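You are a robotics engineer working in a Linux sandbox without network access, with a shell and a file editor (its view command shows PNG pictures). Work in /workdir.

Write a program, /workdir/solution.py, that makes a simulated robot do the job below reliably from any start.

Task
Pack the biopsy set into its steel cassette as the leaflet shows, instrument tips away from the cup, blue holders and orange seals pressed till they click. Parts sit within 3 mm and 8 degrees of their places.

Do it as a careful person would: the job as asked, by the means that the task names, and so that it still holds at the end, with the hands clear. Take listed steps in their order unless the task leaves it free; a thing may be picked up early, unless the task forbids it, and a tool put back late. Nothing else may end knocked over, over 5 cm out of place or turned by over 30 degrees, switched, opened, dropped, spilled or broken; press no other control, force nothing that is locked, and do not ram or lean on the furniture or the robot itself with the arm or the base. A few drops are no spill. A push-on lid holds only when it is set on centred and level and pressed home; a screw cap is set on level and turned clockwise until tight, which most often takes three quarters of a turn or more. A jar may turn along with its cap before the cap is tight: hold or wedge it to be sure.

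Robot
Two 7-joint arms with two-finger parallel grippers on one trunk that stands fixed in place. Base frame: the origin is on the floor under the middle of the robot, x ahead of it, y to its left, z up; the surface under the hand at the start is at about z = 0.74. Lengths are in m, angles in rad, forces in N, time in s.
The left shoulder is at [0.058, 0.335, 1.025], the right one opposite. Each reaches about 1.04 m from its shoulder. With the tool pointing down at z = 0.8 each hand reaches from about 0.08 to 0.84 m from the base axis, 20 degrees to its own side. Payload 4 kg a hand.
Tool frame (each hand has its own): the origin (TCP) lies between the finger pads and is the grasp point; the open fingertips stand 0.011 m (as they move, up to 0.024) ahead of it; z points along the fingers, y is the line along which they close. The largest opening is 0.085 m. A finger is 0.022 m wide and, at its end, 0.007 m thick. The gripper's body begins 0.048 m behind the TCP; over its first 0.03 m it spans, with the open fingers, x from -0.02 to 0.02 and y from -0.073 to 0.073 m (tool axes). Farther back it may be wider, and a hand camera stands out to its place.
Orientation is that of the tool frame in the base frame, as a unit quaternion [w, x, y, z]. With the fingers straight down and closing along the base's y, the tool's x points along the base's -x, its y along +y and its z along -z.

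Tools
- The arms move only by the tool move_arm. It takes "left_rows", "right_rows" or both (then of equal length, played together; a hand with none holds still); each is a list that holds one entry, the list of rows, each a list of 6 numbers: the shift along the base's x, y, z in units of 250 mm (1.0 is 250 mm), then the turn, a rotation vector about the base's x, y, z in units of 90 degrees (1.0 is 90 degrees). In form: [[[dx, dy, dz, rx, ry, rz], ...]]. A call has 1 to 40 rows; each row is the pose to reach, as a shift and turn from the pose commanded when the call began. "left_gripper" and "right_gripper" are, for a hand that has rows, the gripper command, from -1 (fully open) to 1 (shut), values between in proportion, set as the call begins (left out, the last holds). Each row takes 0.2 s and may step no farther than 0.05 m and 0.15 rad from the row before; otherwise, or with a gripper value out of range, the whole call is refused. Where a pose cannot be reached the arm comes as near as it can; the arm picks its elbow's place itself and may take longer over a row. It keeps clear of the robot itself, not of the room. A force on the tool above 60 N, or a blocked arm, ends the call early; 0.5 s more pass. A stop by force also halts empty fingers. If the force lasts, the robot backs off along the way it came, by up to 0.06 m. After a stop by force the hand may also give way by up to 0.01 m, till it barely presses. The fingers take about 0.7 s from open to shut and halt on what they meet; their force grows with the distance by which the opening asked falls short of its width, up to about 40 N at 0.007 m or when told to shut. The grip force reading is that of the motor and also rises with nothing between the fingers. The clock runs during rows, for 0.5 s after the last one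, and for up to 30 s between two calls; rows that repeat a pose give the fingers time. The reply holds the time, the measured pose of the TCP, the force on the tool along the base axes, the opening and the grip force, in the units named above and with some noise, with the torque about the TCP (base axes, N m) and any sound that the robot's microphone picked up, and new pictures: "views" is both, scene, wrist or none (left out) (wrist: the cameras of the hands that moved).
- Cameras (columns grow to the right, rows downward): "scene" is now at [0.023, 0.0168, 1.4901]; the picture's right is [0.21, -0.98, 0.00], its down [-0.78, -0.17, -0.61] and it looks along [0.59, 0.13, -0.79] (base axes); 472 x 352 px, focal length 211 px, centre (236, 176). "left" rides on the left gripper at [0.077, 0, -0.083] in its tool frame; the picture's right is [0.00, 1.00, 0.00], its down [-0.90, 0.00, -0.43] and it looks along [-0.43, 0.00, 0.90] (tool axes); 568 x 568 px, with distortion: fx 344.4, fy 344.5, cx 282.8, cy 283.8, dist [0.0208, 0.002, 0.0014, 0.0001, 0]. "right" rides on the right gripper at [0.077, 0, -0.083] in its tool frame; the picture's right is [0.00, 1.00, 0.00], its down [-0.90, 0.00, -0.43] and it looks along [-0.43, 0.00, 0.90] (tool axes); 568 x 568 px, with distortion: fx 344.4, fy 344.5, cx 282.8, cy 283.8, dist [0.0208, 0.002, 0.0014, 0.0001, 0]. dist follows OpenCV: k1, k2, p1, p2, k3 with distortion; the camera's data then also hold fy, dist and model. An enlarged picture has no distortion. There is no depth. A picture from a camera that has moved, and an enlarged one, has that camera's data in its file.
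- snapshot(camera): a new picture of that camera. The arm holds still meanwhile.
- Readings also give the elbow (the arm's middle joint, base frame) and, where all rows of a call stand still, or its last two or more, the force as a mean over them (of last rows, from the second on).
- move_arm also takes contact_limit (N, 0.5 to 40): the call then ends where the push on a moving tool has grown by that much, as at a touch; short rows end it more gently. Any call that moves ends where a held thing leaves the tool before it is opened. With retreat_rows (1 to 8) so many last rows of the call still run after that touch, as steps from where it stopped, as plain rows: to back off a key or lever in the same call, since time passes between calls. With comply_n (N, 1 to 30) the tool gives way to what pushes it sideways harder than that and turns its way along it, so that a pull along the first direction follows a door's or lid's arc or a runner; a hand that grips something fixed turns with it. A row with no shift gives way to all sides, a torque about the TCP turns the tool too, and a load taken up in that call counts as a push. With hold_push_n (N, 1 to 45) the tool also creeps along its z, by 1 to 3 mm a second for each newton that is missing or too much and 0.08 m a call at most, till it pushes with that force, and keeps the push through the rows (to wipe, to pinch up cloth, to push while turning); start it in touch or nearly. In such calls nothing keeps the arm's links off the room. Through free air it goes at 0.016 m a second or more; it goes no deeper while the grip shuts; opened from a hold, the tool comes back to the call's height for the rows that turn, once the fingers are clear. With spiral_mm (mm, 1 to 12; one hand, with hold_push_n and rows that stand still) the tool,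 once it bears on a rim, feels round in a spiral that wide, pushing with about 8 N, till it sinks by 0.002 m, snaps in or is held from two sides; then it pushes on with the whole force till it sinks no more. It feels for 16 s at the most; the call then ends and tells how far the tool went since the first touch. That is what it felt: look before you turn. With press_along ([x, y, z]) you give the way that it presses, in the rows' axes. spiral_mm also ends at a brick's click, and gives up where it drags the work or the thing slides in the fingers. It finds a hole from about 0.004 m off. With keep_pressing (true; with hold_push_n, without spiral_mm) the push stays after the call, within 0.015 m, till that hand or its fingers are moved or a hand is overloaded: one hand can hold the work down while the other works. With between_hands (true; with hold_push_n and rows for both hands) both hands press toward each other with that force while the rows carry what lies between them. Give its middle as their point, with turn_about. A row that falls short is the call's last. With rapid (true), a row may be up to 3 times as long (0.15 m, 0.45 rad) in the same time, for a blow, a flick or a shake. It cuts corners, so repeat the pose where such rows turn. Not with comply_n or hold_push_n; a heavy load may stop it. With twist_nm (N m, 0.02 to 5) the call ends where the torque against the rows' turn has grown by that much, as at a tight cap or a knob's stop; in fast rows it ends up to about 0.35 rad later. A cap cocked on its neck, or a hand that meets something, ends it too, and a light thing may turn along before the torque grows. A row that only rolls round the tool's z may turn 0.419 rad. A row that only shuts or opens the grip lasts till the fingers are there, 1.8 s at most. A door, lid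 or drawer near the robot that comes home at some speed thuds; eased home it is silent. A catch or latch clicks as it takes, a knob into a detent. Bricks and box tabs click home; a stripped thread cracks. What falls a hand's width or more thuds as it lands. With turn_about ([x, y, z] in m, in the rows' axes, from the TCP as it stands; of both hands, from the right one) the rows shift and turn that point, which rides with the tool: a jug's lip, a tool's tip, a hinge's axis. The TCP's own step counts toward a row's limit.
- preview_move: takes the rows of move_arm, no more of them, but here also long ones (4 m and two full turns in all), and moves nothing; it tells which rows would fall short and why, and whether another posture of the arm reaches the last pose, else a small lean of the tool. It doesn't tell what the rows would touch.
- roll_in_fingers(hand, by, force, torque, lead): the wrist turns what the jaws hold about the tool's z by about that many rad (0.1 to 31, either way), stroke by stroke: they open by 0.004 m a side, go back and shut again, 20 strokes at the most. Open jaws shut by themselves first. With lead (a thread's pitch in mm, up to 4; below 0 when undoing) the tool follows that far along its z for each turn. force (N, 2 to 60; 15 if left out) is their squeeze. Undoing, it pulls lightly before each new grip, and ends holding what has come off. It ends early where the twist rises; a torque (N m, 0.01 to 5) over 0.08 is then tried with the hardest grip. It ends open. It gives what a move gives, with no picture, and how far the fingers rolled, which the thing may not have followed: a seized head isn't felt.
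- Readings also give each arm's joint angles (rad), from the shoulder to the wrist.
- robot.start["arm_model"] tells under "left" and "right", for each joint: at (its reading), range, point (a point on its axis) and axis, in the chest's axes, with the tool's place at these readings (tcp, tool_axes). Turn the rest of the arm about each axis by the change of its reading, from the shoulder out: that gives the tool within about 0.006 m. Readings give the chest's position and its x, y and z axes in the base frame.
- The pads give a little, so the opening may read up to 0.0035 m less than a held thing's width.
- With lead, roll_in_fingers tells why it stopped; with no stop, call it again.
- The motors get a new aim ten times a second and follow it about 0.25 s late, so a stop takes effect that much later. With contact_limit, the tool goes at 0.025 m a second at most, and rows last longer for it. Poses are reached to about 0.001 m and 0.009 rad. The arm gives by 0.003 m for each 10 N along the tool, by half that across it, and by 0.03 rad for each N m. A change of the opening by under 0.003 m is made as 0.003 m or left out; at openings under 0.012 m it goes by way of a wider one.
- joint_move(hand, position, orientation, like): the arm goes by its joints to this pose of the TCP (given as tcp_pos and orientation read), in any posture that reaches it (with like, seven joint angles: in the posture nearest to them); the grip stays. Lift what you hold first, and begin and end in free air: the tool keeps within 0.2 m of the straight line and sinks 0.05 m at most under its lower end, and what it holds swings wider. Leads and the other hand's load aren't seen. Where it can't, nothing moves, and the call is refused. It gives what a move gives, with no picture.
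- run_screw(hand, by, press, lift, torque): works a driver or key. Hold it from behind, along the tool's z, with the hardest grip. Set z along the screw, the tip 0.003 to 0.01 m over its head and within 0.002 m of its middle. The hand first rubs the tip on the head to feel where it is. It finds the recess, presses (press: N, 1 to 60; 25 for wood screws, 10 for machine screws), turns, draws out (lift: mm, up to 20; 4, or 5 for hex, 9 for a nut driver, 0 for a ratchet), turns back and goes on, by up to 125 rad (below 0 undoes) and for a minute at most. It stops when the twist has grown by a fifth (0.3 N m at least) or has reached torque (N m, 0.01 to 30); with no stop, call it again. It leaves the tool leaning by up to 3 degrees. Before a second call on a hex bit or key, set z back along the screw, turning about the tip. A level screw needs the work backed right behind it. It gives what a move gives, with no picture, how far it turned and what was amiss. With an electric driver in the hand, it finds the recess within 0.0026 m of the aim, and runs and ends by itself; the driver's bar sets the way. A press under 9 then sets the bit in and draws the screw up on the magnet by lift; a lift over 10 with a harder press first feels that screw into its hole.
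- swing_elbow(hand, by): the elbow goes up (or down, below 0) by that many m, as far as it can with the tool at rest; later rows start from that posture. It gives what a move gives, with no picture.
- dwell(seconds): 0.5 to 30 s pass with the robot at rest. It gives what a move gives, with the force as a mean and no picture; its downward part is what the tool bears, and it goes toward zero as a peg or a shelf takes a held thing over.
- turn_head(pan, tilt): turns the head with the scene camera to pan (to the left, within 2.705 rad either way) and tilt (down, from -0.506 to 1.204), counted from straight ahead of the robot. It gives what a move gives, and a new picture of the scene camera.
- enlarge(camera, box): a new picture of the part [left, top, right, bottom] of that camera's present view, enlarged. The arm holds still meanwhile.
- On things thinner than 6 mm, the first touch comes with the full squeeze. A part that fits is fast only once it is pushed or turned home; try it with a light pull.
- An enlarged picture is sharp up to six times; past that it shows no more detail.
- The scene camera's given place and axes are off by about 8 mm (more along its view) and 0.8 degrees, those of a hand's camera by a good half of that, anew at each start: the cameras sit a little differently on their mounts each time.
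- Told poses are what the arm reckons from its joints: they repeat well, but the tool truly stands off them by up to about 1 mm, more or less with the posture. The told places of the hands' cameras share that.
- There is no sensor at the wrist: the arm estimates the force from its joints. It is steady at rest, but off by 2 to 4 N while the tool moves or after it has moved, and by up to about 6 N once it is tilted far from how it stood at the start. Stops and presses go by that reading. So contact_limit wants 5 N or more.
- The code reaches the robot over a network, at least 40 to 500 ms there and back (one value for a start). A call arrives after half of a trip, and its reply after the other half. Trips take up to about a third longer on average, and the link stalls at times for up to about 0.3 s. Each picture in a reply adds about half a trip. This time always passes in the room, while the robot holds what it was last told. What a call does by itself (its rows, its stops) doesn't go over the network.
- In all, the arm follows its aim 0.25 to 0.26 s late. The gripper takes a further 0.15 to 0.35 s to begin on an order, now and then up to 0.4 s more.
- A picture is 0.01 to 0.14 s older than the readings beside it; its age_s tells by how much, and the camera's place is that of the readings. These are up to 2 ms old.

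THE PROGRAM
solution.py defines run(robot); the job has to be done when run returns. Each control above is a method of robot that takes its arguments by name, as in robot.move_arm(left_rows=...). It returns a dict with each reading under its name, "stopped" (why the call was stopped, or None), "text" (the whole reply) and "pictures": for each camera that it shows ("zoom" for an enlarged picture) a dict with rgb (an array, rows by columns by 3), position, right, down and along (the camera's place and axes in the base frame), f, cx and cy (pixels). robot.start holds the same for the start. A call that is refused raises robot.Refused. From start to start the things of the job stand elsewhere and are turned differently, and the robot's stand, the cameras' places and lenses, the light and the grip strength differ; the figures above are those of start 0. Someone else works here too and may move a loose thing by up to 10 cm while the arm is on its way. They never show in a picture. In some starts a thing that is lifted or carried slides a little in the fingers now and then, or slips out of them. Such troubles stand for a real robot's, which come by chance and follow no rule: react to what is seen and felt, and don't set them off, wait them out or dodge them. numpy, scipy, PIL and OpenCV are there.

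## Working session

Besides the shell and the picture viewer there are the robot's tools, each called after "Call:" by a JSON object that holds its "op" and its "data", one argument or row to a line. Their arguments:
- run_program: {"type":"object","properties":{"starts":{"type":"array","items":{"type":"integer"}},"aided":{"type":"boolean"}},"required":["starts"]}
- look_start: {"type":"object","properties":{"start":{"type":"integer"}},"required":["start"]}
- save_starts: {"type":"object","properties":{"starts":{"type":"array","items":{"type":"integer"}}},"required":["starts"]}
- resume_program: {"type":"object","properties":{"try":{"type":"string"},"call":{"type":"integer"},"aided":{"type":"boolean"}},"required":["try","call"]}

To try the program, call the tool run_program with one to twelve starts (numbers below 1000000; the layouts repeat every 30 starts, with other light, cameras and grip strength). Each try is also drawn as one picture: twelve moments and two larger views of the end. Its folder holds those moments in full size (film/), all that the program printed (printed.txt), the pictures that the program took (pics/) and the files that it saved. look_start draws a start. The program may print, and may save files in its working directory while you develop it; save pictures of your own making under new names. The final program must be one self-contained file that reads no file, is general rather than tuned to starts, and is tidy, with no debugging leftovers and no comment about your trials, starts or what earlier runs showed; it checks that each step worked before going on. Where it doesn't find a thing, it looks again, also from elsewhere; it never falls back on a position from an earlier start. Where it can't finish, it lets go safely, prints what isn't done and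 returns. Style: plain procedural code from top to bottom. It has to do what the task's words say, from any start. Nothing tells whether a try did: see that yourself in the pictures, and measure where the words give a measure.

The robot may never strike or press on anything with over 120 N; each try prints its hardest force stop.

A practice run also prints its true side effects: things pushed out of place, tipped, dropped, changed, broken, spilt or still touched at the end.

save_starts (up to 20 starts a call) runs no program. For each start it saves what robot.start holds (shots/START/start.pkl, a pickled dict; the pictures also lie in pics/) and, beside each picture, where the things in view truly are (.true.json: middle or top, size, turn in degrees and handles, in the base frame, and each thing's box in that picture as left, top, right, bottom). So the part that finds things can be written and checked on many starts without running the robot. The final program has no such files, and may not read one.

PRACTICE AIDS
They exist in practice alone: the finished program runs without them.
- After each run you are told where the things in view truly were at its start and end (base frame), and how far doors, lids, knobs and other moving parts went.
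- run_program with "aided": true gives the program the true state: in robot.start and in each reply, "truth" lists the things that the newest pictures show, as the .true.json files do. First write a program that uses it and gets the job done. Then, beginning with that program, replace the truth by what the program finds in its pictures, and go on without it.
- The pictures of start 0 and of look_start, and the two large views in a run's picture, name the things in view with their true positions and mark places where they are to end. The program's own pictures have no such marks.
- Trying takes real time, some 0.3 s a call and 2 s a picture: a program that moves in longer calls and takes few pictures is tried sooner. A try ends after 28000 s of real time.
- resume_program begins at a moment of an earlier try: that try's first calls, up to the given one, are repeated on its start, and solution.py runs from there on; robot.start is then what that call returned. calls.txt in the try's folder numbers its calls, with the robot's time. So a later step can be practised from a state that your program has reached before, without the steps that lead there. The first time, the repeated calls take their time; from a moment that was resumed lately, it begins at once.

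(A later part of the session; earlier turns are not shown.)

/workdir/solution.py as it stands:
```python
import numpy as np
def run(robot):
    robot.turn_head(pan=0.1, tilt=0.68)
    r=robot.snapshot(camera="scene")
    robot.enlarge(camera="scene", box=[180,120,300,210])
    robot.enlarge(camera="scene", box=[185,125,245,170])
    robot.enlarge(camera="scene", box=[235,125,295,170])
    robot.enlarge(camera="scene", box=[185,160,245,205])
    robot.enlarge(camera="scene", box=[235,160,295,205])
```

View /workdir/runs/002_start0/pics/003_zoom.png

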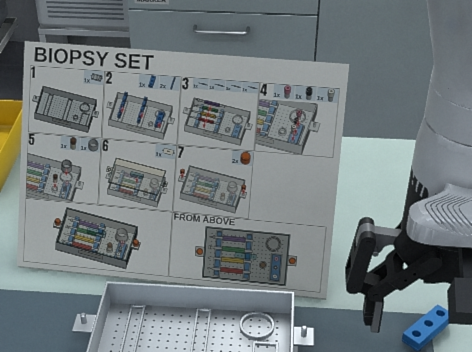

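View /workdir/runs/002_start0/film.png

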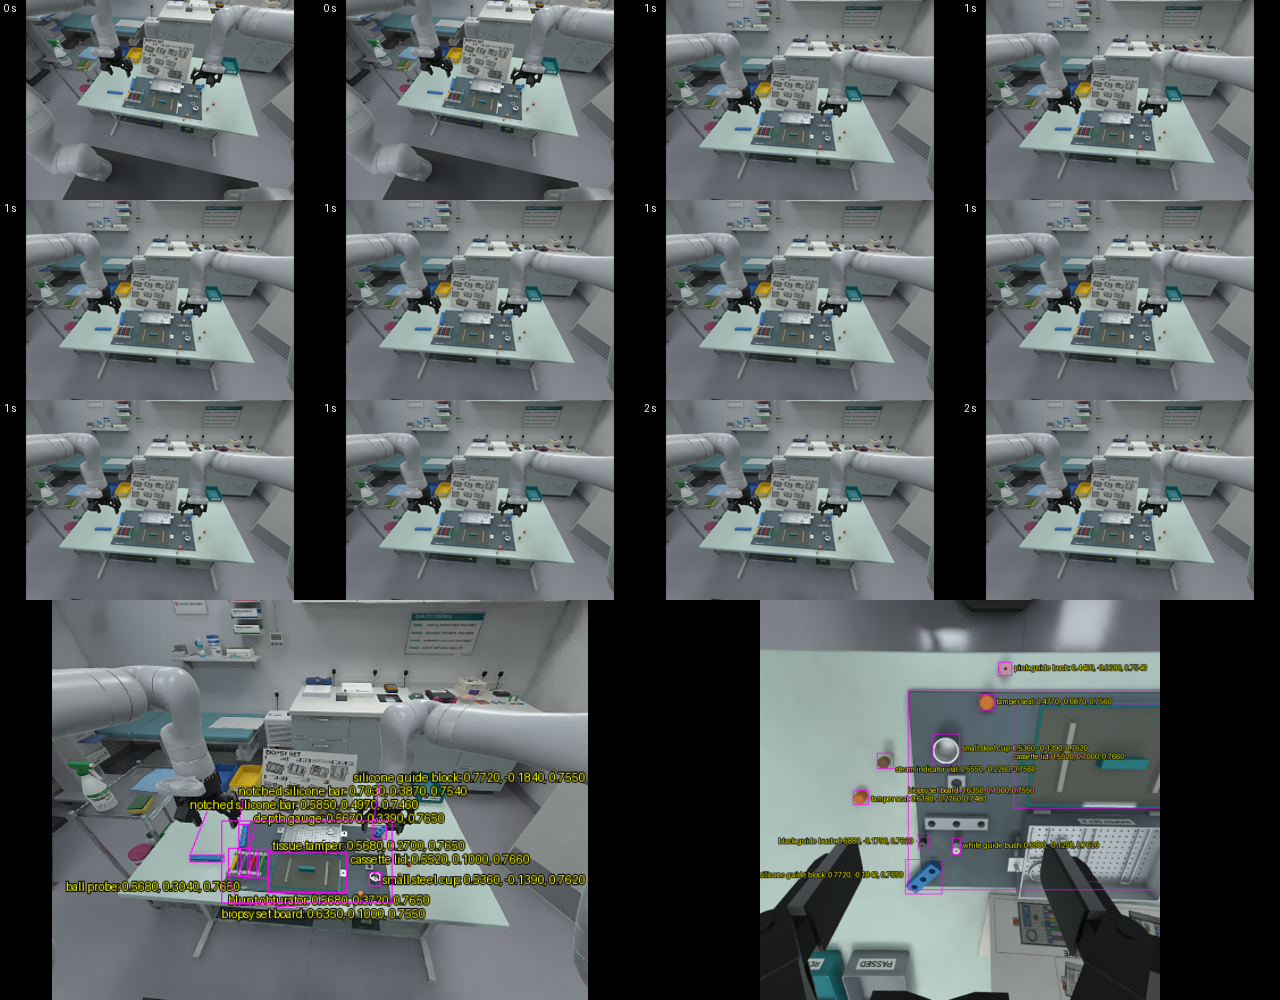

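```bash
cd /workdir && cat > lib0.py <<'E'
import numpy as np, cv2, pickle
from scipy.spatial.transform import Rotation as Rot
DOWN=np.array([[-1,0,0],[0,1,0],[0,0,-1.]])
S={}
def q2R(q): return Rot.from_quat([q[1],q[2],q[3],q[0]]).as_matrix()
def rot(ax,deg): return Rot.from_rotvec(np.array(ax,float)*np.radians(deg)).as_matrix()
def Rz(d): return rot([0,0,1],d)
def Ry(d): return rot([0,1,0],d)
def Rx(d): return rot([1,0,0],d)
def init(robot):
    S['robot']=robot; S['r']=robot.start
    for h in('left','right'): sync(h)
def sync(h):
    r=S['r']; S[h]=(np.array(r[h+'_tcp_pos']),q2R(r[h+'_orientation']))
def move(h,p=None,R=None,grip=None,step=0.04,ast=0.14,hold=0,**kw):
    p0,R0=S[h]
    p=p0 if p is None else np.array(p,float); R=R0 if R is None else R
    rv=Rot.from_matrix(R@R0.T).as_rotvec(); d=p-p0
    n=max(1,int(np.ceil(max(np.linalg.norm(d)/step,np.linalg.norm(rv)/ast))))
    rows=[list(d*k/n/0.25)+list(rv*k/n/(np.pi/2)) for k in range(1,n+1)]
    rows+= [rows[-1]]*hold
    a={h+'_rows':[[[float(x) for x in r] for r in rows]]}
    if grip is not None: a[h+'_gripper']=float(np.clip(1-2*grip/0.085,-1,1))
    r=S['robot'].move_arm(**a,**kw); S['r']=r
    S[h]=(p,R)
    e=np.array(r[h+'_tcp_pos'])-p
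    ea=Rot.from_matrix(q2R(r[h+'_orientation'])@R.T).as_rotvec()
    print(h,'t',r['time'],'to',np.round(p,4),'err mm',np.round(e*1000,1),'deg',np.round(np.degrees(ea),2),'F',r[h+'_ft_force'],'w',r[h+'_gripper_width'],r[h+'_grasp_force'],'stop',r['stopped'])
    if r['stopped']: sync(h)
    return r
def snap(h): return S['robot'].snapshot(camera=h)
def zoom(h,b): return S['robot'].enlarge(camera=h,box=b)
E
cat > e.py <<'E'
def run(robot):
    init(robot)
    move('left',[0.45,0.45,1.05])
    r=move('right',[0.66,0.10,1.02],Ry(-35)@DOWN,views='wrist')
    print(r['text'])
    for y in (0,1):
        for x in (0,1,2):
            zoom('right',[60+x*150,80+y*140,60+x*150+170,80+y*140+170])
    r=move('right',[0.70,0.10,0.93],Ry(25)@DOWN,views='wrist')
    r=move('right',[0.70,0.04,0.87],Ry(25)@DOWN,views='wrist')
    r=move('right',[0.70,0.16,0.87],Ry(25)@DOWN,views='wrist')
    r=move('right',[0.70,0.10,0.87],DOWN,views='wrist')
E
cat lib0.py e.py > solution.py
```

```text
(no output)
```

Call:
{"op": "run_program", "data": {
  "starts": [0],
  "aided": true
}}

```text
start 0: the program ran to its end; ended at 13 s after 12 calls; force stops 0; side effects: none; picture: runs/003_start0/film.png
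truly, at the start (base frame, m): ball probe middle [0.568, 0.304, 0.765], turned 180.0 degrees; blunt obturator middle [0.568, 0.372, 0.765], turned 180.0 degrees; tissue tamper middle [0.568, 0.27, 0.765], turned 180.0 degrees; depth gauge middle [0.567, 0.339, 0.765], turned -180.0 degrees; white guide bush middle [0.698, -0.125, 0.762], turned -74.0 degrees; black guide bush middle [0.688, -0.179, 0.762], turned -104.0 degrees; pink guide bush middle [0.44, -0.068, 0.754], turned -98.0 degrees; small steel cup middle [0.536, -0.139, 0.762], turned -21.0 degrees; steam indicator vial middle [0.555, -0.226, 0.756], turned 132.0 degrees; cassette lid middle [0.552, 0.1, 0.766], turned -90.0 degrees; notched silicone bar middle [0.585, 0.497, 0.746], turned -177.0 degrees; notched silicone bar middle [0.703, 0.387, 0.754], turned -51.0 degrees; silicone guide block middle [0.772, -0.184, 0.755], turned -132.0 degrees; tamper seal middle [0.477, -0.087, 0.756], turned 2.0 degrees; tamper seal middle [0.618, -0.276, 0.748], turned 166.0 degrees; biopsy set board middle [0.635, 0.1, 0.755], turned -90.0 degrees
truly, at the end (base frame, m): ball probe middle [0.568, 0.304, 0.765], turned 180.0 degrees; blunt obturator middle [0.568, 0.372, 0.765], turned 180.0 degrees; tissue tamper middle [0.568, 0.27, 0.765], turned 180.0 degrees; depth gauge middle [0.567, 0.339, 0.765], turned -180.0 degrees; small steel cup middle [0.536, -0.139, 0.762], turned -21.0 degrees; cassette lid middle [0.552, 0.1, 0.766], turned -90.0 degrees; notched silicone bar middle [0.585, 0.497, 0.746], turned -177.0 degrees; notched silicone bar middle [0.703, 0.387, 0.754], turned -51.0 degrees; silicone guide block middle [0.772, -0.184, 0.755], turned -132.0 degrees; instrument cassette middle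 [0.715, 0.1, 0.775], turned -90.0 degrees; biopsy set board middle [0.635, 0.1, 0.755], turned -90.0 degrees; biopsy set leaflet middle [0.934, 0.142, 0.873], turned -94.0 degrees
left t 2.2 to [0.45 0.45 1.05] err mm [-0.3 -1.  -0.1] deg [0. 0. 0.] F [1.7, 1.8, -0.4] w 0.0851 0.1 stop None
right t 4.3 to [0.66 0.1  1.02] err mm [-0.4  0.7  0. ] deg [-0.26  0.34 -0.32] F [1.2, 0.0, 0.6] w 0.0851 0.0 stop None
time: 4.3
left_tcp_pos: [0.4497, 0.4487, 1.05]
left_orientation: [0.0, 0.0, 1.0, 0.001]
left_ft_force: [1.5, 1.9, -0.4]
left_wrist_torque: [-0.23, 0.17, 0.04]
left_gripper_width: 0.0851
left_grasp_force: 0.0
left_joint angles: [-1.026, 0.431, -1.082, 1.538, 0.386, 1.403, 3.058]
left_elbow: [0.1409, 0.4809, 1.4091]
right_tcp_pos: [0.6596, 0.1007, 1.02]
right_orientation: [0.298, 0.002, 0.955, -0.003]
right_ft_force: [1.2, 0.0, 0.6]
right_wrist_torque: [-0.05, 0.19, 0.16]
right_gripper_width: 0.0851
right_grasp_force: 0.0
right_joint angles: [0.658, 0.803, -0.332, 0.946, 0.782, 1.103, 2.04]
right_elbow: [0.302, -0.15, 1.3191]
right joints allow a turn about the tool's z of: [5.76, -1.047]
chest position: [0.0, 0.0001, 1.0248]
chest axes: [[1.0, 0.0, -0.0001], [0.0, 1.0, 0.0], [0.0001, 0.0, 1.0]]
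head pan, tilt: [0.209, 0.918]
right t 6.8 to [0.7  0.1  0.93] err mm [-27.1  -0.3  59.6] deg [  0.34 -39.36  -0.08] F [2.0, -0.6, -0.2] w 0.0851 0.2 stop None
right t 8.6 to [0.7  0.04 0.87] err mm [-27.4  -0.8  59.2] deg [  0.32 -39.59  -0.19] F [-0.4, -0.4, 1.0] w 0.0851 0.1 stop None
right t 10.5 to [0.7  0.16 0.87] err mm [-27.8 -25.   58.3] deg [  0.32 -39.93  -0.19] F [1.5, 0.8, -0.1] w 0.0851 0.1 stop None
right t 12.7 to [0.7  0.1  0.87] err mm [-28.4 -25.1  59.2] deg [  0.47 -39.88   0.35] F [1.8, -0.3, 1.4] w 0.0851 0.0 stop None
```

```bash
cd /workdir && cat runs/003_start0/calls.txt; ls runs/003_start0/pics; cat > mont.py <<'E'
import sys,cv2,numpy as np
out=sys.argv[1]; cols=int(sys.argv[2]); sz=int(sys.argv[3])
ims=[]
for f in sys.argv[4:]:
    a=cv2.imread(f); s=sz/max(a.shape[:2]); a=cv2.resize(a,None,fx=s,fy=s,interpolation=cv2.INTER_AREA if s<1 else cv2.INTER_CUBIC)
    b=np.zeros((sz,sz,3),np.uint8); b[:a.shape[0],:a.shape[1]]=a[:sz,:sz]
    cv2.putText(b,f.split('/')[-1][:-4],(3,14),0,0.45,(0,255,255),1); ims.append(b)
while len(ims)%cols: ims.append(np.zeros((sz,sz,3),np.uint8))
cv2.imwrite(out,np.vstack([np.hstack(ims[i:i+cols]) for i in range(0,len(ims),cols)]))
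E
python3 mont.py m.png 3 568 runs/003_start0/pics/*zoom.png; python3 mont.py m2.png 3 568 runs/003_start0/pics/0*[1-9]_right.png runs/003_start0/pics/010_right.png
```

```text
1 2.2 s move_arm
2 4.3 s move_arm
3 4.4 s enlarge
4 4.5 s enlarge
5 4.7 s enlarge
6 4.9 s enlarge
7 5.0 s enlarge
8 5.2 s enlarge
9 6.8 s move_arm
10 8.6 s move_arm
11 10.5 s move_arm
12 12.7 s move_arm
000_left.json
000_left.png
000_right.json
000_right.png
000_scene.json
000_scene.png
002_right.json
002_right.png
003_zoom.json
003_zoom.png
004_zoom.json
004_zoom.png
005_zoom.json
005_zoom.png
006_zoom.json
006_zoom.png
007_zoom.json
007_zoom.png
009_zoom.json
009_zoom.png
010_right.json
010_right.png
011_right.json
011_right.png
012_right.json
012_right.png
014_right.json
014_right.png
```

View /workdir/m.png

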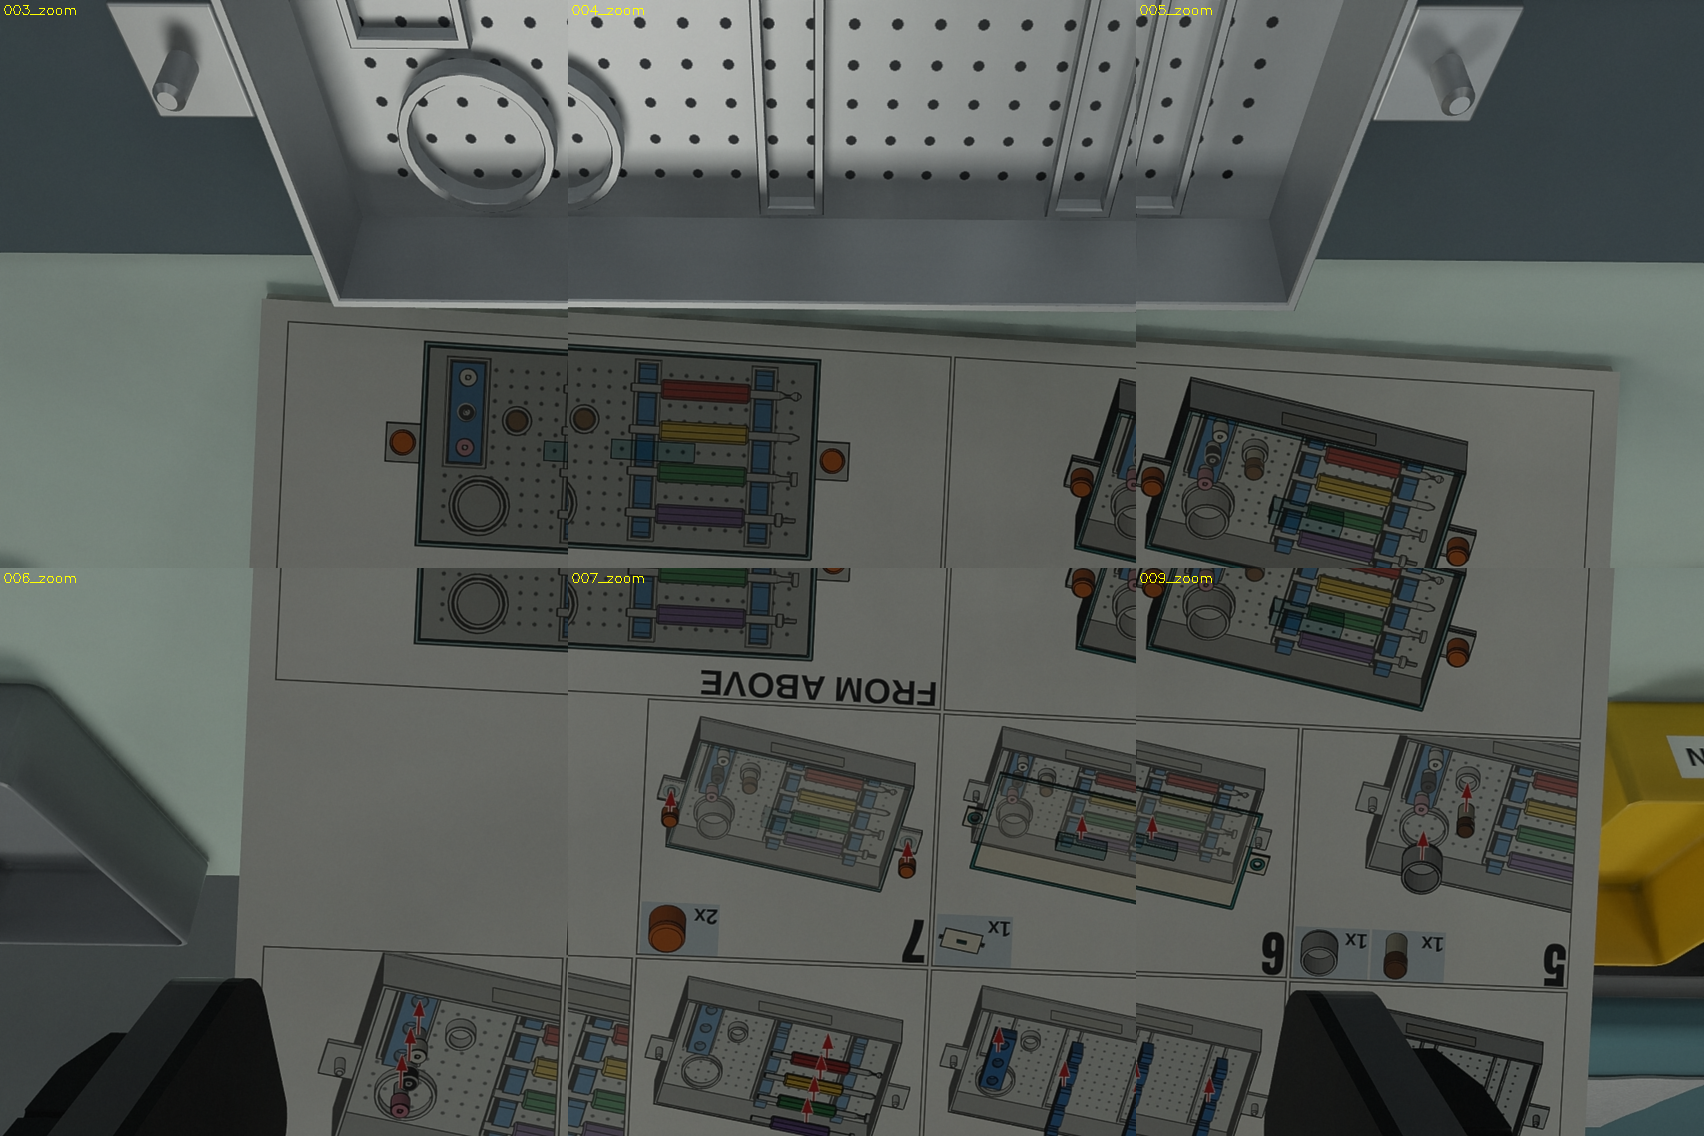

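```bash
cd /workdir && cat > e.py <<'E'
def run(robot):
    init(robot)
    T=[t for t in robot.start['truth'] if 'board' in t['name']][0]['centre']
    bx,by=T[:2]
    move('left',[0.45,0.5,1.05])
    r=move('right',[bx+0.03,by,1.05],Ry(-40)@DOWN,views='wrist')
    print([t for t in r['truth'] if 'leaflet' in t['name'] or 'cassette' in t['name']])
    L=[t for t in r['truth'] if 'leaflet' in t['name']][0]['box']
    zoom('right',[110,100,460,450])
    r=move('right',[bx+0.065,by,0.93],Ry(25)@DOWN,views='wrist')
    print(r['text'])
E
cat lib0.py e.py > solution.py
```

```text
(no output)
```

Call:
{"op": "run_program", "data": {
  "starts": [0,1,2,3],
  "aided": true
}}

```text
start 0: the program crashed; ended at 4 s after 2 calls; force stops 0; side effects: none; picture: runs/004_start0/film.png
truly, at the start (base frame, m): ball probe middle [0.568, 0.304, 0.765], turned 180.0 degrees; blunt obturator middle [0.568, 0.372, 0.765], turned 180.0 degrees; tissue tamper middle [0.568, 0.27, 0.765], turned 180.0 degrees; depth gauge middle [0.567, 0.339, 0.765], turned -180.0 degrees; white guide bush middle [0.698, -0.125, 0.762], turned -74.0 degrees; black guide bush middle [0.688, -0.179, 0.762], turned -104.0 degrees; pink guide bush middle [0.44, -0.068, 0.754], turned -98.0 degrees; small steel cup middle [0.536, -0.139, 0.762], turned -21.0 degrees; steam indicator vial middle [0.555, -0.226, 0.756], turned 132.0 degrees; cassette lid middle [0.552, 0.1, 0.766], turned -90.0 degrees; notched silicone bar middle [0.585, 0.497, 0.746], turned -177.0 degrees; notched silicone bar middle [0.703, 0.387, 0.754], turned -51.0 degrees; silicone guide block middle [0.772, -0.184, 0.755], turned -132.0 degrees; tamper seal middle [0.477, -0.087, 0.756], turned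 2.0 degrees; tamper seal middle [0.618, -0.276, 0.748], turned 166.0 degrees; biopsy set board middle [0.635, 0.1, 0.755], turned -90.0 degrees
truly, at the end (base frame, m): ball probe middle [0.568, 0.304, 0.765], turned 180.0 degrees; blunt obturator middle [0.568, 0.372, 0.765], turned 180.0 degrees; tissue tamper middle [0.568, 0.27, 0.765], turned 180.0 degrees; depth gauge middle [0.567, 0.339, 0.765], turned -180.0 degrees; small steel cup middle [0.536, -0.139, 0.762], turned -21.0 degrees; cassette lid middle [0.552, 0.1, 0.766], turned -90.0 degrees; notched silicone bar middle [0.585, 0.497, 0.746], turned -177.0 degrees; notched silicone bar middle [0.703, 0.387, 0.754], turned -51.0 degrees; silicone guide block middle [0.772, -0.184, 0.755], turned -132.0 degrees; instrument cassette middle [0.715, 0.1, 0.775], turned -90.0 degrees; biopsy set board middle [0.635, 0.1, 0.755], turned -90.0 degrees; biopsy set leaflet middle [0.934, 0.142, 0.873], turned -94.0 degrees
left t 1.7 to [0.45 0.5  1.05] err mm [-0.8  0.4 -0.1] deg [-0.23 -0.11  0.  ] F [0.8, 2.3, -1.0] w 0.0851 0.0 stop None
right t 3.7 to [0.665 0.1   1.05 ] err mm [ 0.  -0.2 -0.1] deg [ 0.04  0.12 -0.11] F [1.0, -0.7, 1.5] w 0.0851 0.0 stop None
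[{'name': 'cassette lid', 'centre': [0.552, 0.1, 0.766], 'size': [0.284, 0.146, 0.021], 'yaw': -90.0, 'tilt': 0, 'foot_top_z': [0.756, 0.777]}, {'name': 'instrument cassette', 'centre': [0.715, 0.1, 0.775], 'size': [0.284, 0.146, 0.054], 'yaw': -90.0, 'tilt': 0, 'foot_top_z': [0.748, 0.802]}, {'name': 'biopsy set leaflet', 'centre': [0.934, 0.142, 0.873], 'size': [0.42, 0.193, 0.265], 'yaw': -94.0, 'tilt': 0, 'foot_top_z': [0.74, 1.005]}]
Traceback (most recent call last):
  File "solution.py", line 40, in run
    L=[t for t in r['truth'] if 'leaflet' in t['name']][0]['box']
      ~~~~~~~~~~~~~~~~~~~~~~~~~~~~~~~~~~~~~~~~~~~~~~~~~~~~^^^^^^^
KeyError: 'box'

start 1: the program crashed; ended at 6 s after 2 calls; force stops 0; side effects: none; picture: runs/004_start1/film.png
truly, at the start (base frame, m): ball probe middle [0.518, 0.204, 0.765], turned 180.0 degrees; blunt obturator middle [0.518, 0.272, 0.765], turned 180.0 degrees; tissue tamper middle [0.518, 0.17, 0.765], turned 180.0 degrees; depth gauge middle [0.517, 0.239, 0.765], turned -180.0 degrees; white guide bush middle [0.637, -0.269, 0.762], turned -70.0 degrees; black guide bush middle [0.698, -0.305, 0.746], turned 3.0 degrees; pink guide bush middle [0.388, 0.012, 0.754], turned 171.0 degrees; small steel cup middle [0.645, -0.189, 0.762], turned -73.0 degrees; steam indicator vial middle [0.469, -0.241, 0.764], turned 176.0 degrees; cassette lid middle [0.502, 0.0, 0.766], turned -90.0 degrees; notched silicone bar middle [0.407, 0.241, 0.752], turned 180.0 degrees; notched silicone bar middle [0.689, 0.246, 0.754], turned 140.0 degrees; silicone guide block middle [0.695, -0.255, 0.755], turned -90.0 degrees; tamper seal middle [0.834, -0.301, 0.748], turned -116.0 degrees; tamper seal middle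 [0.531, -0.271, 0.756], turned -179.0 degrees; biopsy set board middle [0.585, 0.0, 0.755], turned -90.0 degrees
truly, at the end (base frame, m): ball probe middle [0.518, 0.204, 0.765], turned 180.0 degrees; blunt obturator middle [0.518, 0.272, 0.765], turned 180.0 degrees; tissue tamper middle [0.518, 0.17, 0.765], turned 180.0 degrees; depth gauge middle [0.517, 0.239, 0.765], turned -180.0 degrees; pink guide bush middle [0.388, 0.012, 0.754], turned 171.0 degrees; small steel cup middle [0.645, -0.189, 0.762], turned -73.0 degrees; cassette lid middle [0.502, 0.0, 0.766], turned -90.0 degrees; notched silicone bar middle [0.407, 0.241, 0.752], turned 180.0 degrees; notched silicone bar middle [0.689, 0.246, 0.754], turned 140.0 degrees; silicone guide block middle [0.695, -0.255, 0.755], turned -90.0 degrees; tamper seal middle [0.834, -0.301, 0.748], turned -116.0 degrees; instrument cassette middle [0.665, 0.0, 0.775], turned -90.0 degrees; biopsy set board middle [0.585, 0.0, 0.755], turned -90.0 degrees; biopsy set leaflet middle [0.882, -0.023, 0.873], turned -89.0 degrees
left t 2.7 to [0.45 0.5  1.05] err mm [ 0.9 -0.8 -0.4] deg [0. 0. 0.] F [-0.4, 0.9, -1.1] w 0.0853 0.1 stop None
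right t 5.8 to [0.615 0.    1.05 ] err mm [ 0.5 -1.7  0.7] deg [0.03 0.12 0.25] F [0.5, -1.1, 1.3] w 0.0853 0.0 stop None
[{'name': 'cassette lid', 'centre': [0.502, 0.0, 0.766], 'size': [0.284, 0.146, 0.021], 'yaw': -90.0, 'tilt': 0, 'foot_top_z': [0.756, 0.777]}, {'name': 'instrument cassette', 'centre': [0.665, 0.0, 0.775], 'size': [0.284, 0.146, 0.054], 'yaw': -90.0, 'tilt': 0, 'foot_top_z': [0.748, 0.802]}, {'name': 'biopsy set leaflet', 'centre': [0.882, -0.023, 0.873], 'size': [0.42, 0.193, 0.265], 'yaw': -89.0, 'tilt': 0, 'foot_top_z': [0.74, 1.005]}]
Traceback (most recent call last):
  File "solution.py", line 40, in run
    L=[t for t in r['truth'] if 'leaflet' in t['name']][0]['box']
      ~~~~~~~~~~~~~~~~~~~~~~~~~~~~~~~~~~~~~~~~~~~~~~~~~~~~^^^^^^^
KeyError: 'box'

start 2: the program crashed; ended at 4 s after 2 calls; force stops 0; side effects: none; picture: runs/004_start2/film.png
truly, at the start (base frame, m): ball probe middle [0.518, 0.254, 0.765], turned 180.0 degrees; blunt obturator middle [0.518, 0.322, 0.765], turned 180.0 degrees; tissue tamper middle [0.518, 0.22, 0.765], turned 180.0 degrees; depth gauge middle [0.517, 0.289, 0.765], turned -180.0 degrees; white guide bush middle [0.61, -0.175, 0.762], turned -90.0 degrees; black guide bush middle [0.571, -0.251, 0.754], turned -171.0 degrees; pink guide bush middle [0.492, -0.274, 0.754], turned -139.0 degrees; small steel cup middle [0.835, -0.27, 0.754], turned 22.0 degrees; steam indicator vial middle [0.753, -0.218, 0.764], turned 77.0 degrees; cassette lid middle [0.502, 0.05, 0.766], turned -90.0 degrees; notched silicone bar middle [0.629, 0.365, 0.752], turned 90.0 degrees; notched silicone bar middle [0.495, 0.462, 0.746], turned -69.0 degrees; silicone guide block middle [0.695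, -0.205, 0.755], turned -90.0 degrees; tamper seal middle [0.399, -0.072, 0.748], turned -176.0 degrees; tamper seal middle [0.465, -0.33, 0.748], turned 138.0 degrees; biopsy set board middle [0.585, 0.05, 0.755], turned -90.0 degrees
truly, at the end (base frame, m): ball probe middle [0.518, 0.254, 0.765], turned 180.0 degrees; blunt obturator middle [0.518, 0.322, 0.765], turned 180.0 degrees; tissue tamper middle [0.518, 0.22, 0.765], turned 180.0 degrees; depth gauge middle [0.517, 0.289, 0.765], turned -180.0 degrees; small steel cup middle [0.835, -0.27, 0.754], turned 22.0 degrees; steam indicator vial middle [0.753, -0.218, 0.764], turned 77.0 degrees; cassette lid middle [0.502, 0.05, 0.766], turned -90.0 degrees; notched silicone bar middle [0.629, 0.365, 0.752], turned 90.0 degrees; notched silicone bar middle [0.495, 0.462, 0.746], turned -69.0 degrees; silicone guide block middle [0.695, -0.205, 0.755], turned -90.0 degrees; tamper seal middle [0.465, -0.33, 0.748], turned 138.0 degrees; instrument cassette middle [0.665, 0.05, 0.775], turned -90.0 degrees; biopsy set board middle [0.585, 0.05, 0.755], turned -90.0 degrees; biopsy set leaflet middle [0.894, 0.104, 0.873], turned -89.0 degrees
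left t 1.8 to [0.45 0.5  1.05] err mm [ 0.1  0.6 -0.1] deg [-0.34 -0.11  0.  ] F [-0.5, -1.8, 0.1] w 0.0851 0.1 stop None
right t 4.2 to [0.615 0.05  1.05 ] err mm [-0.5  0.4  0.1] deg [0.11 0.01 0.04] F [-2.7, -4.0, 0.4] w 0.0851 0.1 stop None
[{'name': 'cassette lid', 'centre': [0.502, 0.05, 0.766], 'size': [0.284, 0.146, 0.021], 'yaw': -90.0, 'tilt': 0, 'foot_top_z': [0.756, 0.777]}, {'name': 'instrument cassette', 'centre': [0.665, 0.05, 0.775], 'size': [0.284, 0.146, 0.054], 'yaw': -90.0, 'tilt': 0, 'foot_top_z': [0.748, 0.802]}, {'name': 'biopsy set leaflet', 'centre': [0.894, 0.104, 0.873], 'size': [0.42, 0.193, 0.265], 'yaw': -89.0, 'tilt': 0, 'foot_top_z': [0.74, 1.005]}]
Traceback (most recent call last):
  File "solution.py", line 40, in run
    L=[t for t in r['truth'] if 'leaflet' in t['name']][0]['box']
      ~~~~~~~~~~~~~~~~~~~~~~~~~~~~~~~~~~~~~~~~~~~~~~~~~~~~^^^^^^^
KeyError: 'box'

start 3: the program crashed; ended at 6 s after 2 calls; force stops 0; side effects: none; picture: runs/004_start3/film.png
truly, at the start (base frame, m): ball probe middle [0.518, 0.204, 0.765], turned 180.0 degrees; blunt obturator middle [0.518, 0.272, 0.765], turned 180.0 degrees; tissue tamper middle [0.518, 0.17, 0.765], turned 180.0 degrees; depth gauge middle [0.517, 0.239, 0.765], turned -180.0 degrees; white guide bush middle [0.655, -0.22, 0.762], turned -35.0 degrees; black guide bush middle [0.69, -0.297, 0.754], turned 59.0 degrees; pink guide bush middle [0.404, -0.171, 0.754], turned -131.0 degrees; small steel cup middle [0.723, -0.177, 0.762], turned 75.0 degrees; steam indicator vial middle [0.4, -0.026, 0.756], turned -43.0 degrees; cassette lid middle [0.502, 0.0, 0.766], turned -90.0 degrees; notched silicone bar middle [0.389, 0.154, 0.746], turned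 -8.0 degrees; notched silicone bar middle [0.657, 0.301, 0.753], turned 90.0 degrees; silicone guide block middle [0.695, -0.255, 0.755], turned -90.0 degrees; tamper seal middle [0.545, -0.33, 0.748], turned 43.0 degrees; tamper seal middle [0.565, -0.379, 0.748], turned 127.0 degrees; biopsy set board middle [0.585, 0.0, 0.755], turned -90.0 degrees
truly, at the end (base frame, m): ball probe middle [0.518, 0.204, 0.765], turned 180.0 degrees; blunt obturator middle [0.518, 0.272, 0.765], turned 180.0 degrees; tissue tamper middle [0.518, 0.17, 0.765], turned 180.0 degrees; depth gauge middle [0.517, 0.239, 0.765], turned -180.0 degrees; white guide bush middle [0.655, -0.22, 0.762], turned -35.0 degrees; small steel cup middle [0.723, -0.177, 0.762], turned 75.0 degrees; steam indicator vial middle [0.4, -0.026, 0.756], turned -43.0 degrees; cassette lid middle [0.502, 0.0, 0.766], turned -90.0 degrees; notched silicone bar middle [0.389, 0.154, 0.746], turned -8.0 degrees; notched silicone bar middle [0.657, 0.301, 0.753], turned 90.0 degrees; silicone guide block middle [0.695, -0.255, 0.755], turned -90.0 degrees; instrument cassette middle [0.665, 0.0, 0.775], turned -90.0 degrees; biopsy set board middle [0.585, 0.0, 0.755], turned -90.0 degrees; biopsy set leaflet middle [0.882, -0.007, 0.873], turned -86.0 degrees
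left t 3.0 to [0.45 0.5  1.05] err mm [ 0.5 -1.1  0.3] deg [0. 0. 0.] F [-2.2, 0.9, -0.1] w 0.0853 0.2 stop None
right t 6.0 to [0.615 0.    1.05 ] err mm [ 1.  -1.6  0.3] deg [-0.18  0.12 -0.19] F [0.3, 0.9, -0.6] w 0.0853 0.1 stop None
[{'name': 'cassette lid', 'centre': [0.502, 0.0, 0.766], 'size': [0.284, 0.146, 0.021], 'yaw': -90.0, 'tilt': 0, 'foot_top_z': [0.756, 0.777]}, {'name': 'instrument cassette', 'centre': [0.665, 0.0, 0.775], 'size': [0.284, 0.146, 0.054], 'yaw': -90.0, 'tilt': 0, 'foot_top_z': [0.748, 0.802]}, {'name': 'biopsy set leaflet', 'centre': [0.882, -0.007, 0.873], 'size': [0.42, 0.193, 0.265], 'yaw': -86.0, 'tilt': 0, 'foot_top_z': [0.74, 1.005]}]
Traceback (most recent call last):
  File "solution.py", line 40, in run
    L=[t for t in r['truth'] if 'leaflet' in t['name']][0]['box']
      ~~~~~~~~~~~~~~~~~~~~~~~~~~~~~~~~~~~~~~~~~~~~~~~~~~~~^^^^^^^
KeyError: 'box'
```

```bash
cd /workdir && python3 -c "
import cv2,numpy as np,glob
ims=[]
for s in range(4):
    f=sorted(glob.glob(f'runs/004_start{s}/pics/*_right.png'))[-1]
    a=cv2.imread(f)[::-1,::-1][130:480,60:510]
    ims.append(cv2.resize(a,None,fx=2,fy=2,interpolation=cv2.INTER_CUBIC))
cv2.imwrite('m.png',np.vstack([np.hstack(ims[:2]),np.hstack(ims[2:])]))
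"
```

```text
(no output)
```

View /workdir/m.png

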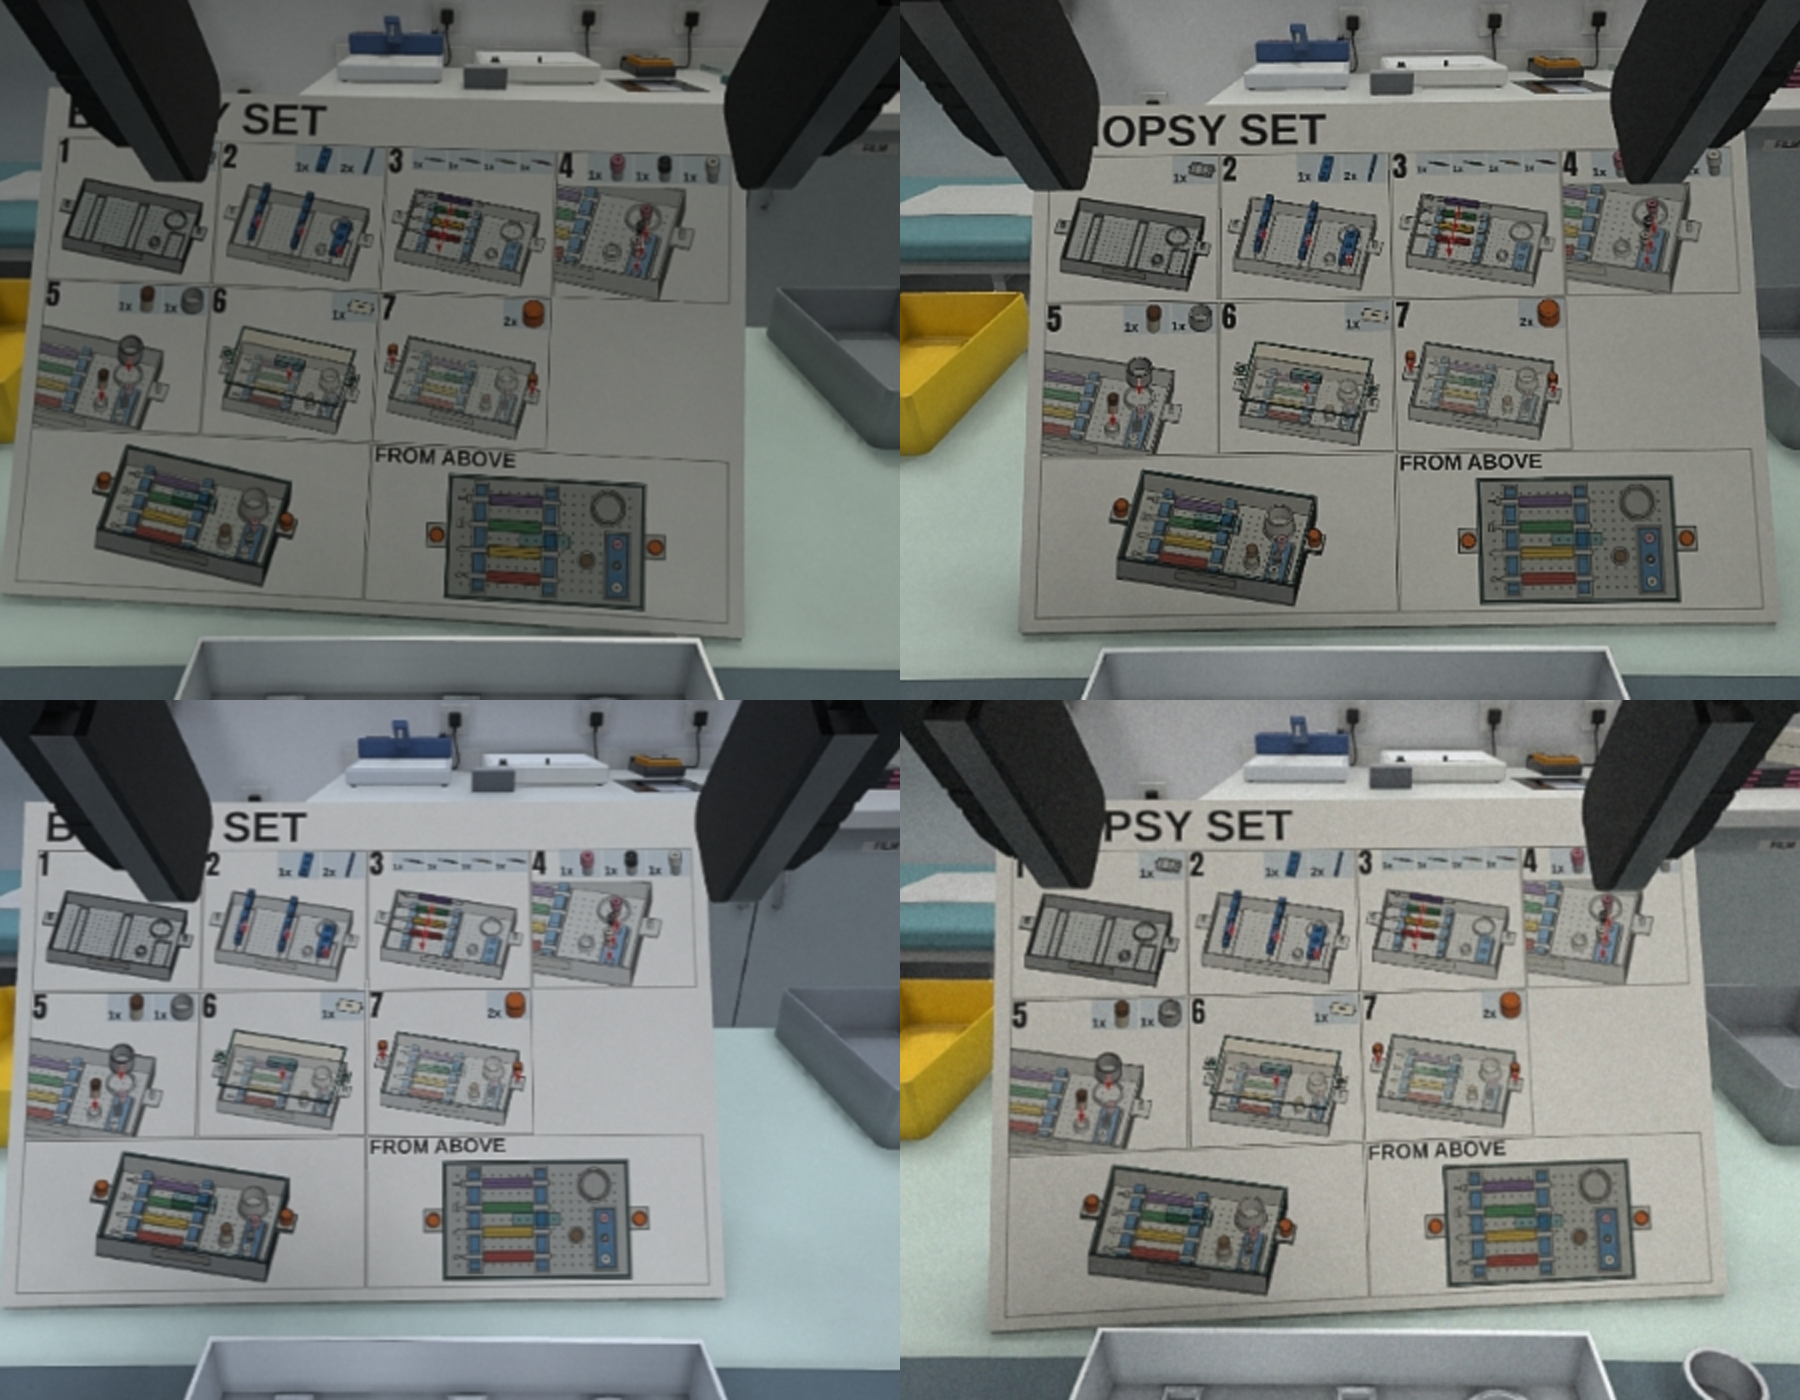

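```bash
cd /workdir && cat > tab2.py <<'E'
import json,sys,glob
for s in sorted(int(p.split('/')[1]) for p in glob.glob('shots/*')):
    if len(sys.argv)>1 and str(s) not in sys.argv[1:]: continue
    t=json.load(open(f'shots/{s}/pics/000_scene.true.json'))['things']
    b=[o for o in t if 'board' in o['name']][0]
    bx,by=b['centre'][:2]
    out=f"{s} B({bx},{by},{b['yaw']:.0f}) n={len(t)}"
    for o in t:
        n=o['name']
        if any(k in n for k in('board','probe','obtur','tissue','depth','lid','cassette','leaflet')): continue
        n=n.split()[0] if 'bush' in n else n.split()[-1]
        c=o['centre']
        out+=f" {n}({(c[0]-bx)*1000:.0f},{(c[1]-by)*1000:.0f},{(c[2]-.74)*1000:.0f}"+(f",T{o['tilt']}" if o['tilt'] else '')+(f",y{o['yaw']:.0f}" if n in('bar','block') else '')+")"
    print(out)
    print('     ',[(o['name'][:6],round(o['centre'][0]-bx,3),round(o['centre'][1]-by,3),o['yaw'],o['tilt']) for o in t if any(k in o['name'] for k in('probe','obtur','tissue','depth','lid'))]) if '-v' in sys.argv else 0
E
python3 tab2.py; python3 -c "
import json
for s in range(10):
    t=json.load(open(f'shots/{s}/pics/000_scene.true.json'))['things']
    b=[o for o in t if 'board' in o['name']][0]
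    bx,by=b['centre'][:2]
    print([(o['name'][:6],round(o['centre'][0]-bx,3),round(o['centre'][1]-by,3),o['yaw'],o['tilt']) for o in t if any(k in o['name'] for k in('probe','obtur','tissue','depth','lid'))])
" | sort | uniq -c
sed -i 's/^    print(h,/    log(h,/' lib0.py; cat >> lib0.py <<'E'
def log(*a):
    with open('log.txt','a') as f: print(*a,file=f)
E
cat > e.py <<'E'
def run(robot):
    init(robot)
    T=[t for t in robot.start['truth'] if 'board' in t['name']][0]['centre']
    bx,by=T[:2]
    move('left',[0.45,0.55,1.05])
    r=move('right',[bx+0.03,by,1.05],Ry(-40)@DOWN)
    r=move('right',[bx+0.065,by,0.93],Ry(25)@DOWN,views='wrist')
    log(r['text'])
    sync('right')
    r=move('right',[bx+0.1,by,0.9],DOWN,views='wrist')
    log(r['text'])
E
cat lib0.py e.py > solution.py
```

```text
0 B(0.635,0.1,-90) n=16 white(63,-225,22) black(53,-279,22) pink(-195,-168,14) cup(-99,-239,22) vial(-80,-326,16) bar(-50,397,6,T90,y-177) bar(68,287,14,T90,y-51) block(137,-284,15,y-132) seal(-158,-187,16) seal(-17,-376,8)
1 B(0.585,0.0,-90) n=16 white(52,-269,22) black(113,-305,6,T86) pink(-197,12,14) cup(60,-189,22) vial(-116,-241,24) bar(-178,241,12,T76,y180) bar(104,246,14,T90,y140) block(110,-255,15,y-90) seal(249,-301,8) seal(-54,-271,16)
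2 B(0.585,0.05,-90) n=16 white(25,-225,22) black(-14,-301,14) pink(-93,-324,14) cup(250,-320,14) vial(168,-268,24) bar(44,315,12,T91,y90) bar(-90,412,6,T90,y-69) block(110,-255,15,y-90) seal(-186,-122,8) seal(-120,-380,8)
3 B(0.585,0.0,-90) n=16 white(70,-220,22) black(105,-297,14) pink(-181,-171,14) cup(138,-177,22) vial(-185,-26,16) bar(-196,154,6,T90,y-8) bar(72,301,13,T91,y90) block(110,-255,15,y-90) seal(-40,-330,8) seal(-20,-379,8)
4 B(0.635,0.05,-90) n=16 white(25,-225,22) black(40,-281,22) pink(-69,-362,14) cup(227,-340,14) vial(-187,6,16) bar(-63,375,6,T90,y-6) bar(149,374,6,T90,y-34) block(110,-255,15,y-90) seal(-197,125,8) seal(-201,-194,8)
5 B(0.635,-0.05,-90) n=16 white(55,-287,22) black(25,-265,22) pink(34,-347,14) cup(-80,-373,14) vial(-184,-133,16) bar(-7,393,6,T90,y-17) bar(198,330,6,T90,y102) block(110,-255,15,y-90) seal(57,-388,8) seal(-162,-307,8)
6 B(0.535,-0.1,-90) n=16 white(25,-225,22) black(25,-265,22) pink(133,-359,14) cup(-92,-399,14) vial(181,-121,16) bar(124,207,14,T90,y-51) bar(-109,384,6,T90,y26) block(110,-255,15,y-90) seal(-193,-271,9,T87) seal(53,-369,8)
7 B(0.635,0.1,-90) n=16 white(25,-225,22) black(25,-265,22) pink(262,-294,14) cup(154,-345,14) vial(58,-394,16) bar(85,318,11,T88,y90) bar(90,200,19,y-90) block(110,-255,15,y-90) seal(-112,-277,16) seal(75,-220,16)
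8 B(0.635,0.0,-90) n=16 white(25,-225,22) black(42,-286,22) pink(-136,-320,14) cup(74,-388,14) vial(198,-303,16) bar(116,213,14,T90,y-107) bar(76,370,6,T90,y25) block(104,-231,15,y-94) seal(-188,-132,8) seal(-136,-277,16)
9 B(0.635,-0.05,-90) n=16 white(25,-225,22) black(75,-308,6,T86) pink(86,-203,22) cup(0,-327,14) vial(-45,-268,24) bar(81,281,14,T90,y99) bar(-118,383,6,T90,y37) block(110,-255,15,y-90) seal(292,-219,8)
     10 [('ball p', -0.067, 0.204, 180.0, 15), ('blunt ', -0.067, 0.272, 180.0, 15), ('tissue', -0.067, 0.17, 180.0, 15), ('depth ', -0.068, 0.239, -180.0, 15), ('casset', -0.083, 0.0, -90.0, 0)]
```

Call:
{"op": "run_program", "data": {
  "starts": [0],
  "aided": true
}}

```text
start 0: the program ran to its end; ended at 7 s after 4 calls; force stops 0; side effects: none; picture: runs/005_start0/film.png
truly, at the start (base frame, m): ball probe middle [0.568, 0.304, 0.765], turned 180.0 degrees; blunt obturator middle [0.568, 0.372, 0.765], turned 180.0 degrees; tissue tamper middle [0.568, 0.27, 0.765], turned 180.0 degrees; depth gauge middle [0.567, 0.339, 0.765], turned -180.0 degrees; white guide bush middle [0.698, -0.125, 0.762], turned -74.0 degrees; black guide bush middle [0.688, -0.179, 0.762], turned -104.0 degrees; pink guide bush middle [0.44, -0.068, 0.754], turned -98.0 degrees; small steel cup middle [0.536, -0.139, 0.762], turned -21.0 degrees; steam indicator vial middle [0.555, -0.226, 0.756], turned 132.0 degrees; cassette lid middle [0.552, 0.1, 0.766], turned -90.0 degrees; notched silicone bar middle [0.585, 0.497, 0.746], turned -177.0 degrees; notched silicone bar middle [0.703, 0.387, 0.754], turned -51.0 degrees; silicone guide block middle [0.772, -0.184, 0.755], turned -132.0 degrees; tamper seal middle [0.477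, -0.087, 0.756], turned 2.0 degrees; tamper seal middle [0.618, -0.276, 0.748], turned 166.0 degrees; biopsy set board middle [0.635, 0.1, 0.755], turned -90.0 degrees
truly, at the end (base frame, m): ball probe middle [0.568, 0.304, 0.765], turned 180.0 degrees; blunt obturator middle [0.568, 0.372, 0.765], turned 180.0 degrees; tissue tamper middle [0.568, 0.27, 0.765], turned 180.0 degrees; depth gauge middle [0.567, 0.339, 0.765], turned -180.0 degrees; white guide bush middle [0.698, -0.125, 0.762], turned -74.0 degrees; small steel cup middle [0.536, -0.139, 0.762], turned -21.0 degrees; cassette lid middle [0.552, 0.1, 0.766], turned -90.0 degrees; notched silicone bar middle [0.585, 0.497, 0.746], turned -177.0 degrees; notched silicone bar middle [0.703, 0.387, 0.754], turned -51.0 degrees; silicone guide block middle [0.772, -0.184, 0.755], turned -132.0 degrees; instrument cassette middle [0.715, 0.1, 0.775], turned -90.0 degrees; biopsy set board middle [0.635, 0.1, 0.755], turned -90.0 degrees; biopsy set leaflet middle [0.934, 0.142, 0.873], turned -94.0 degrees
```

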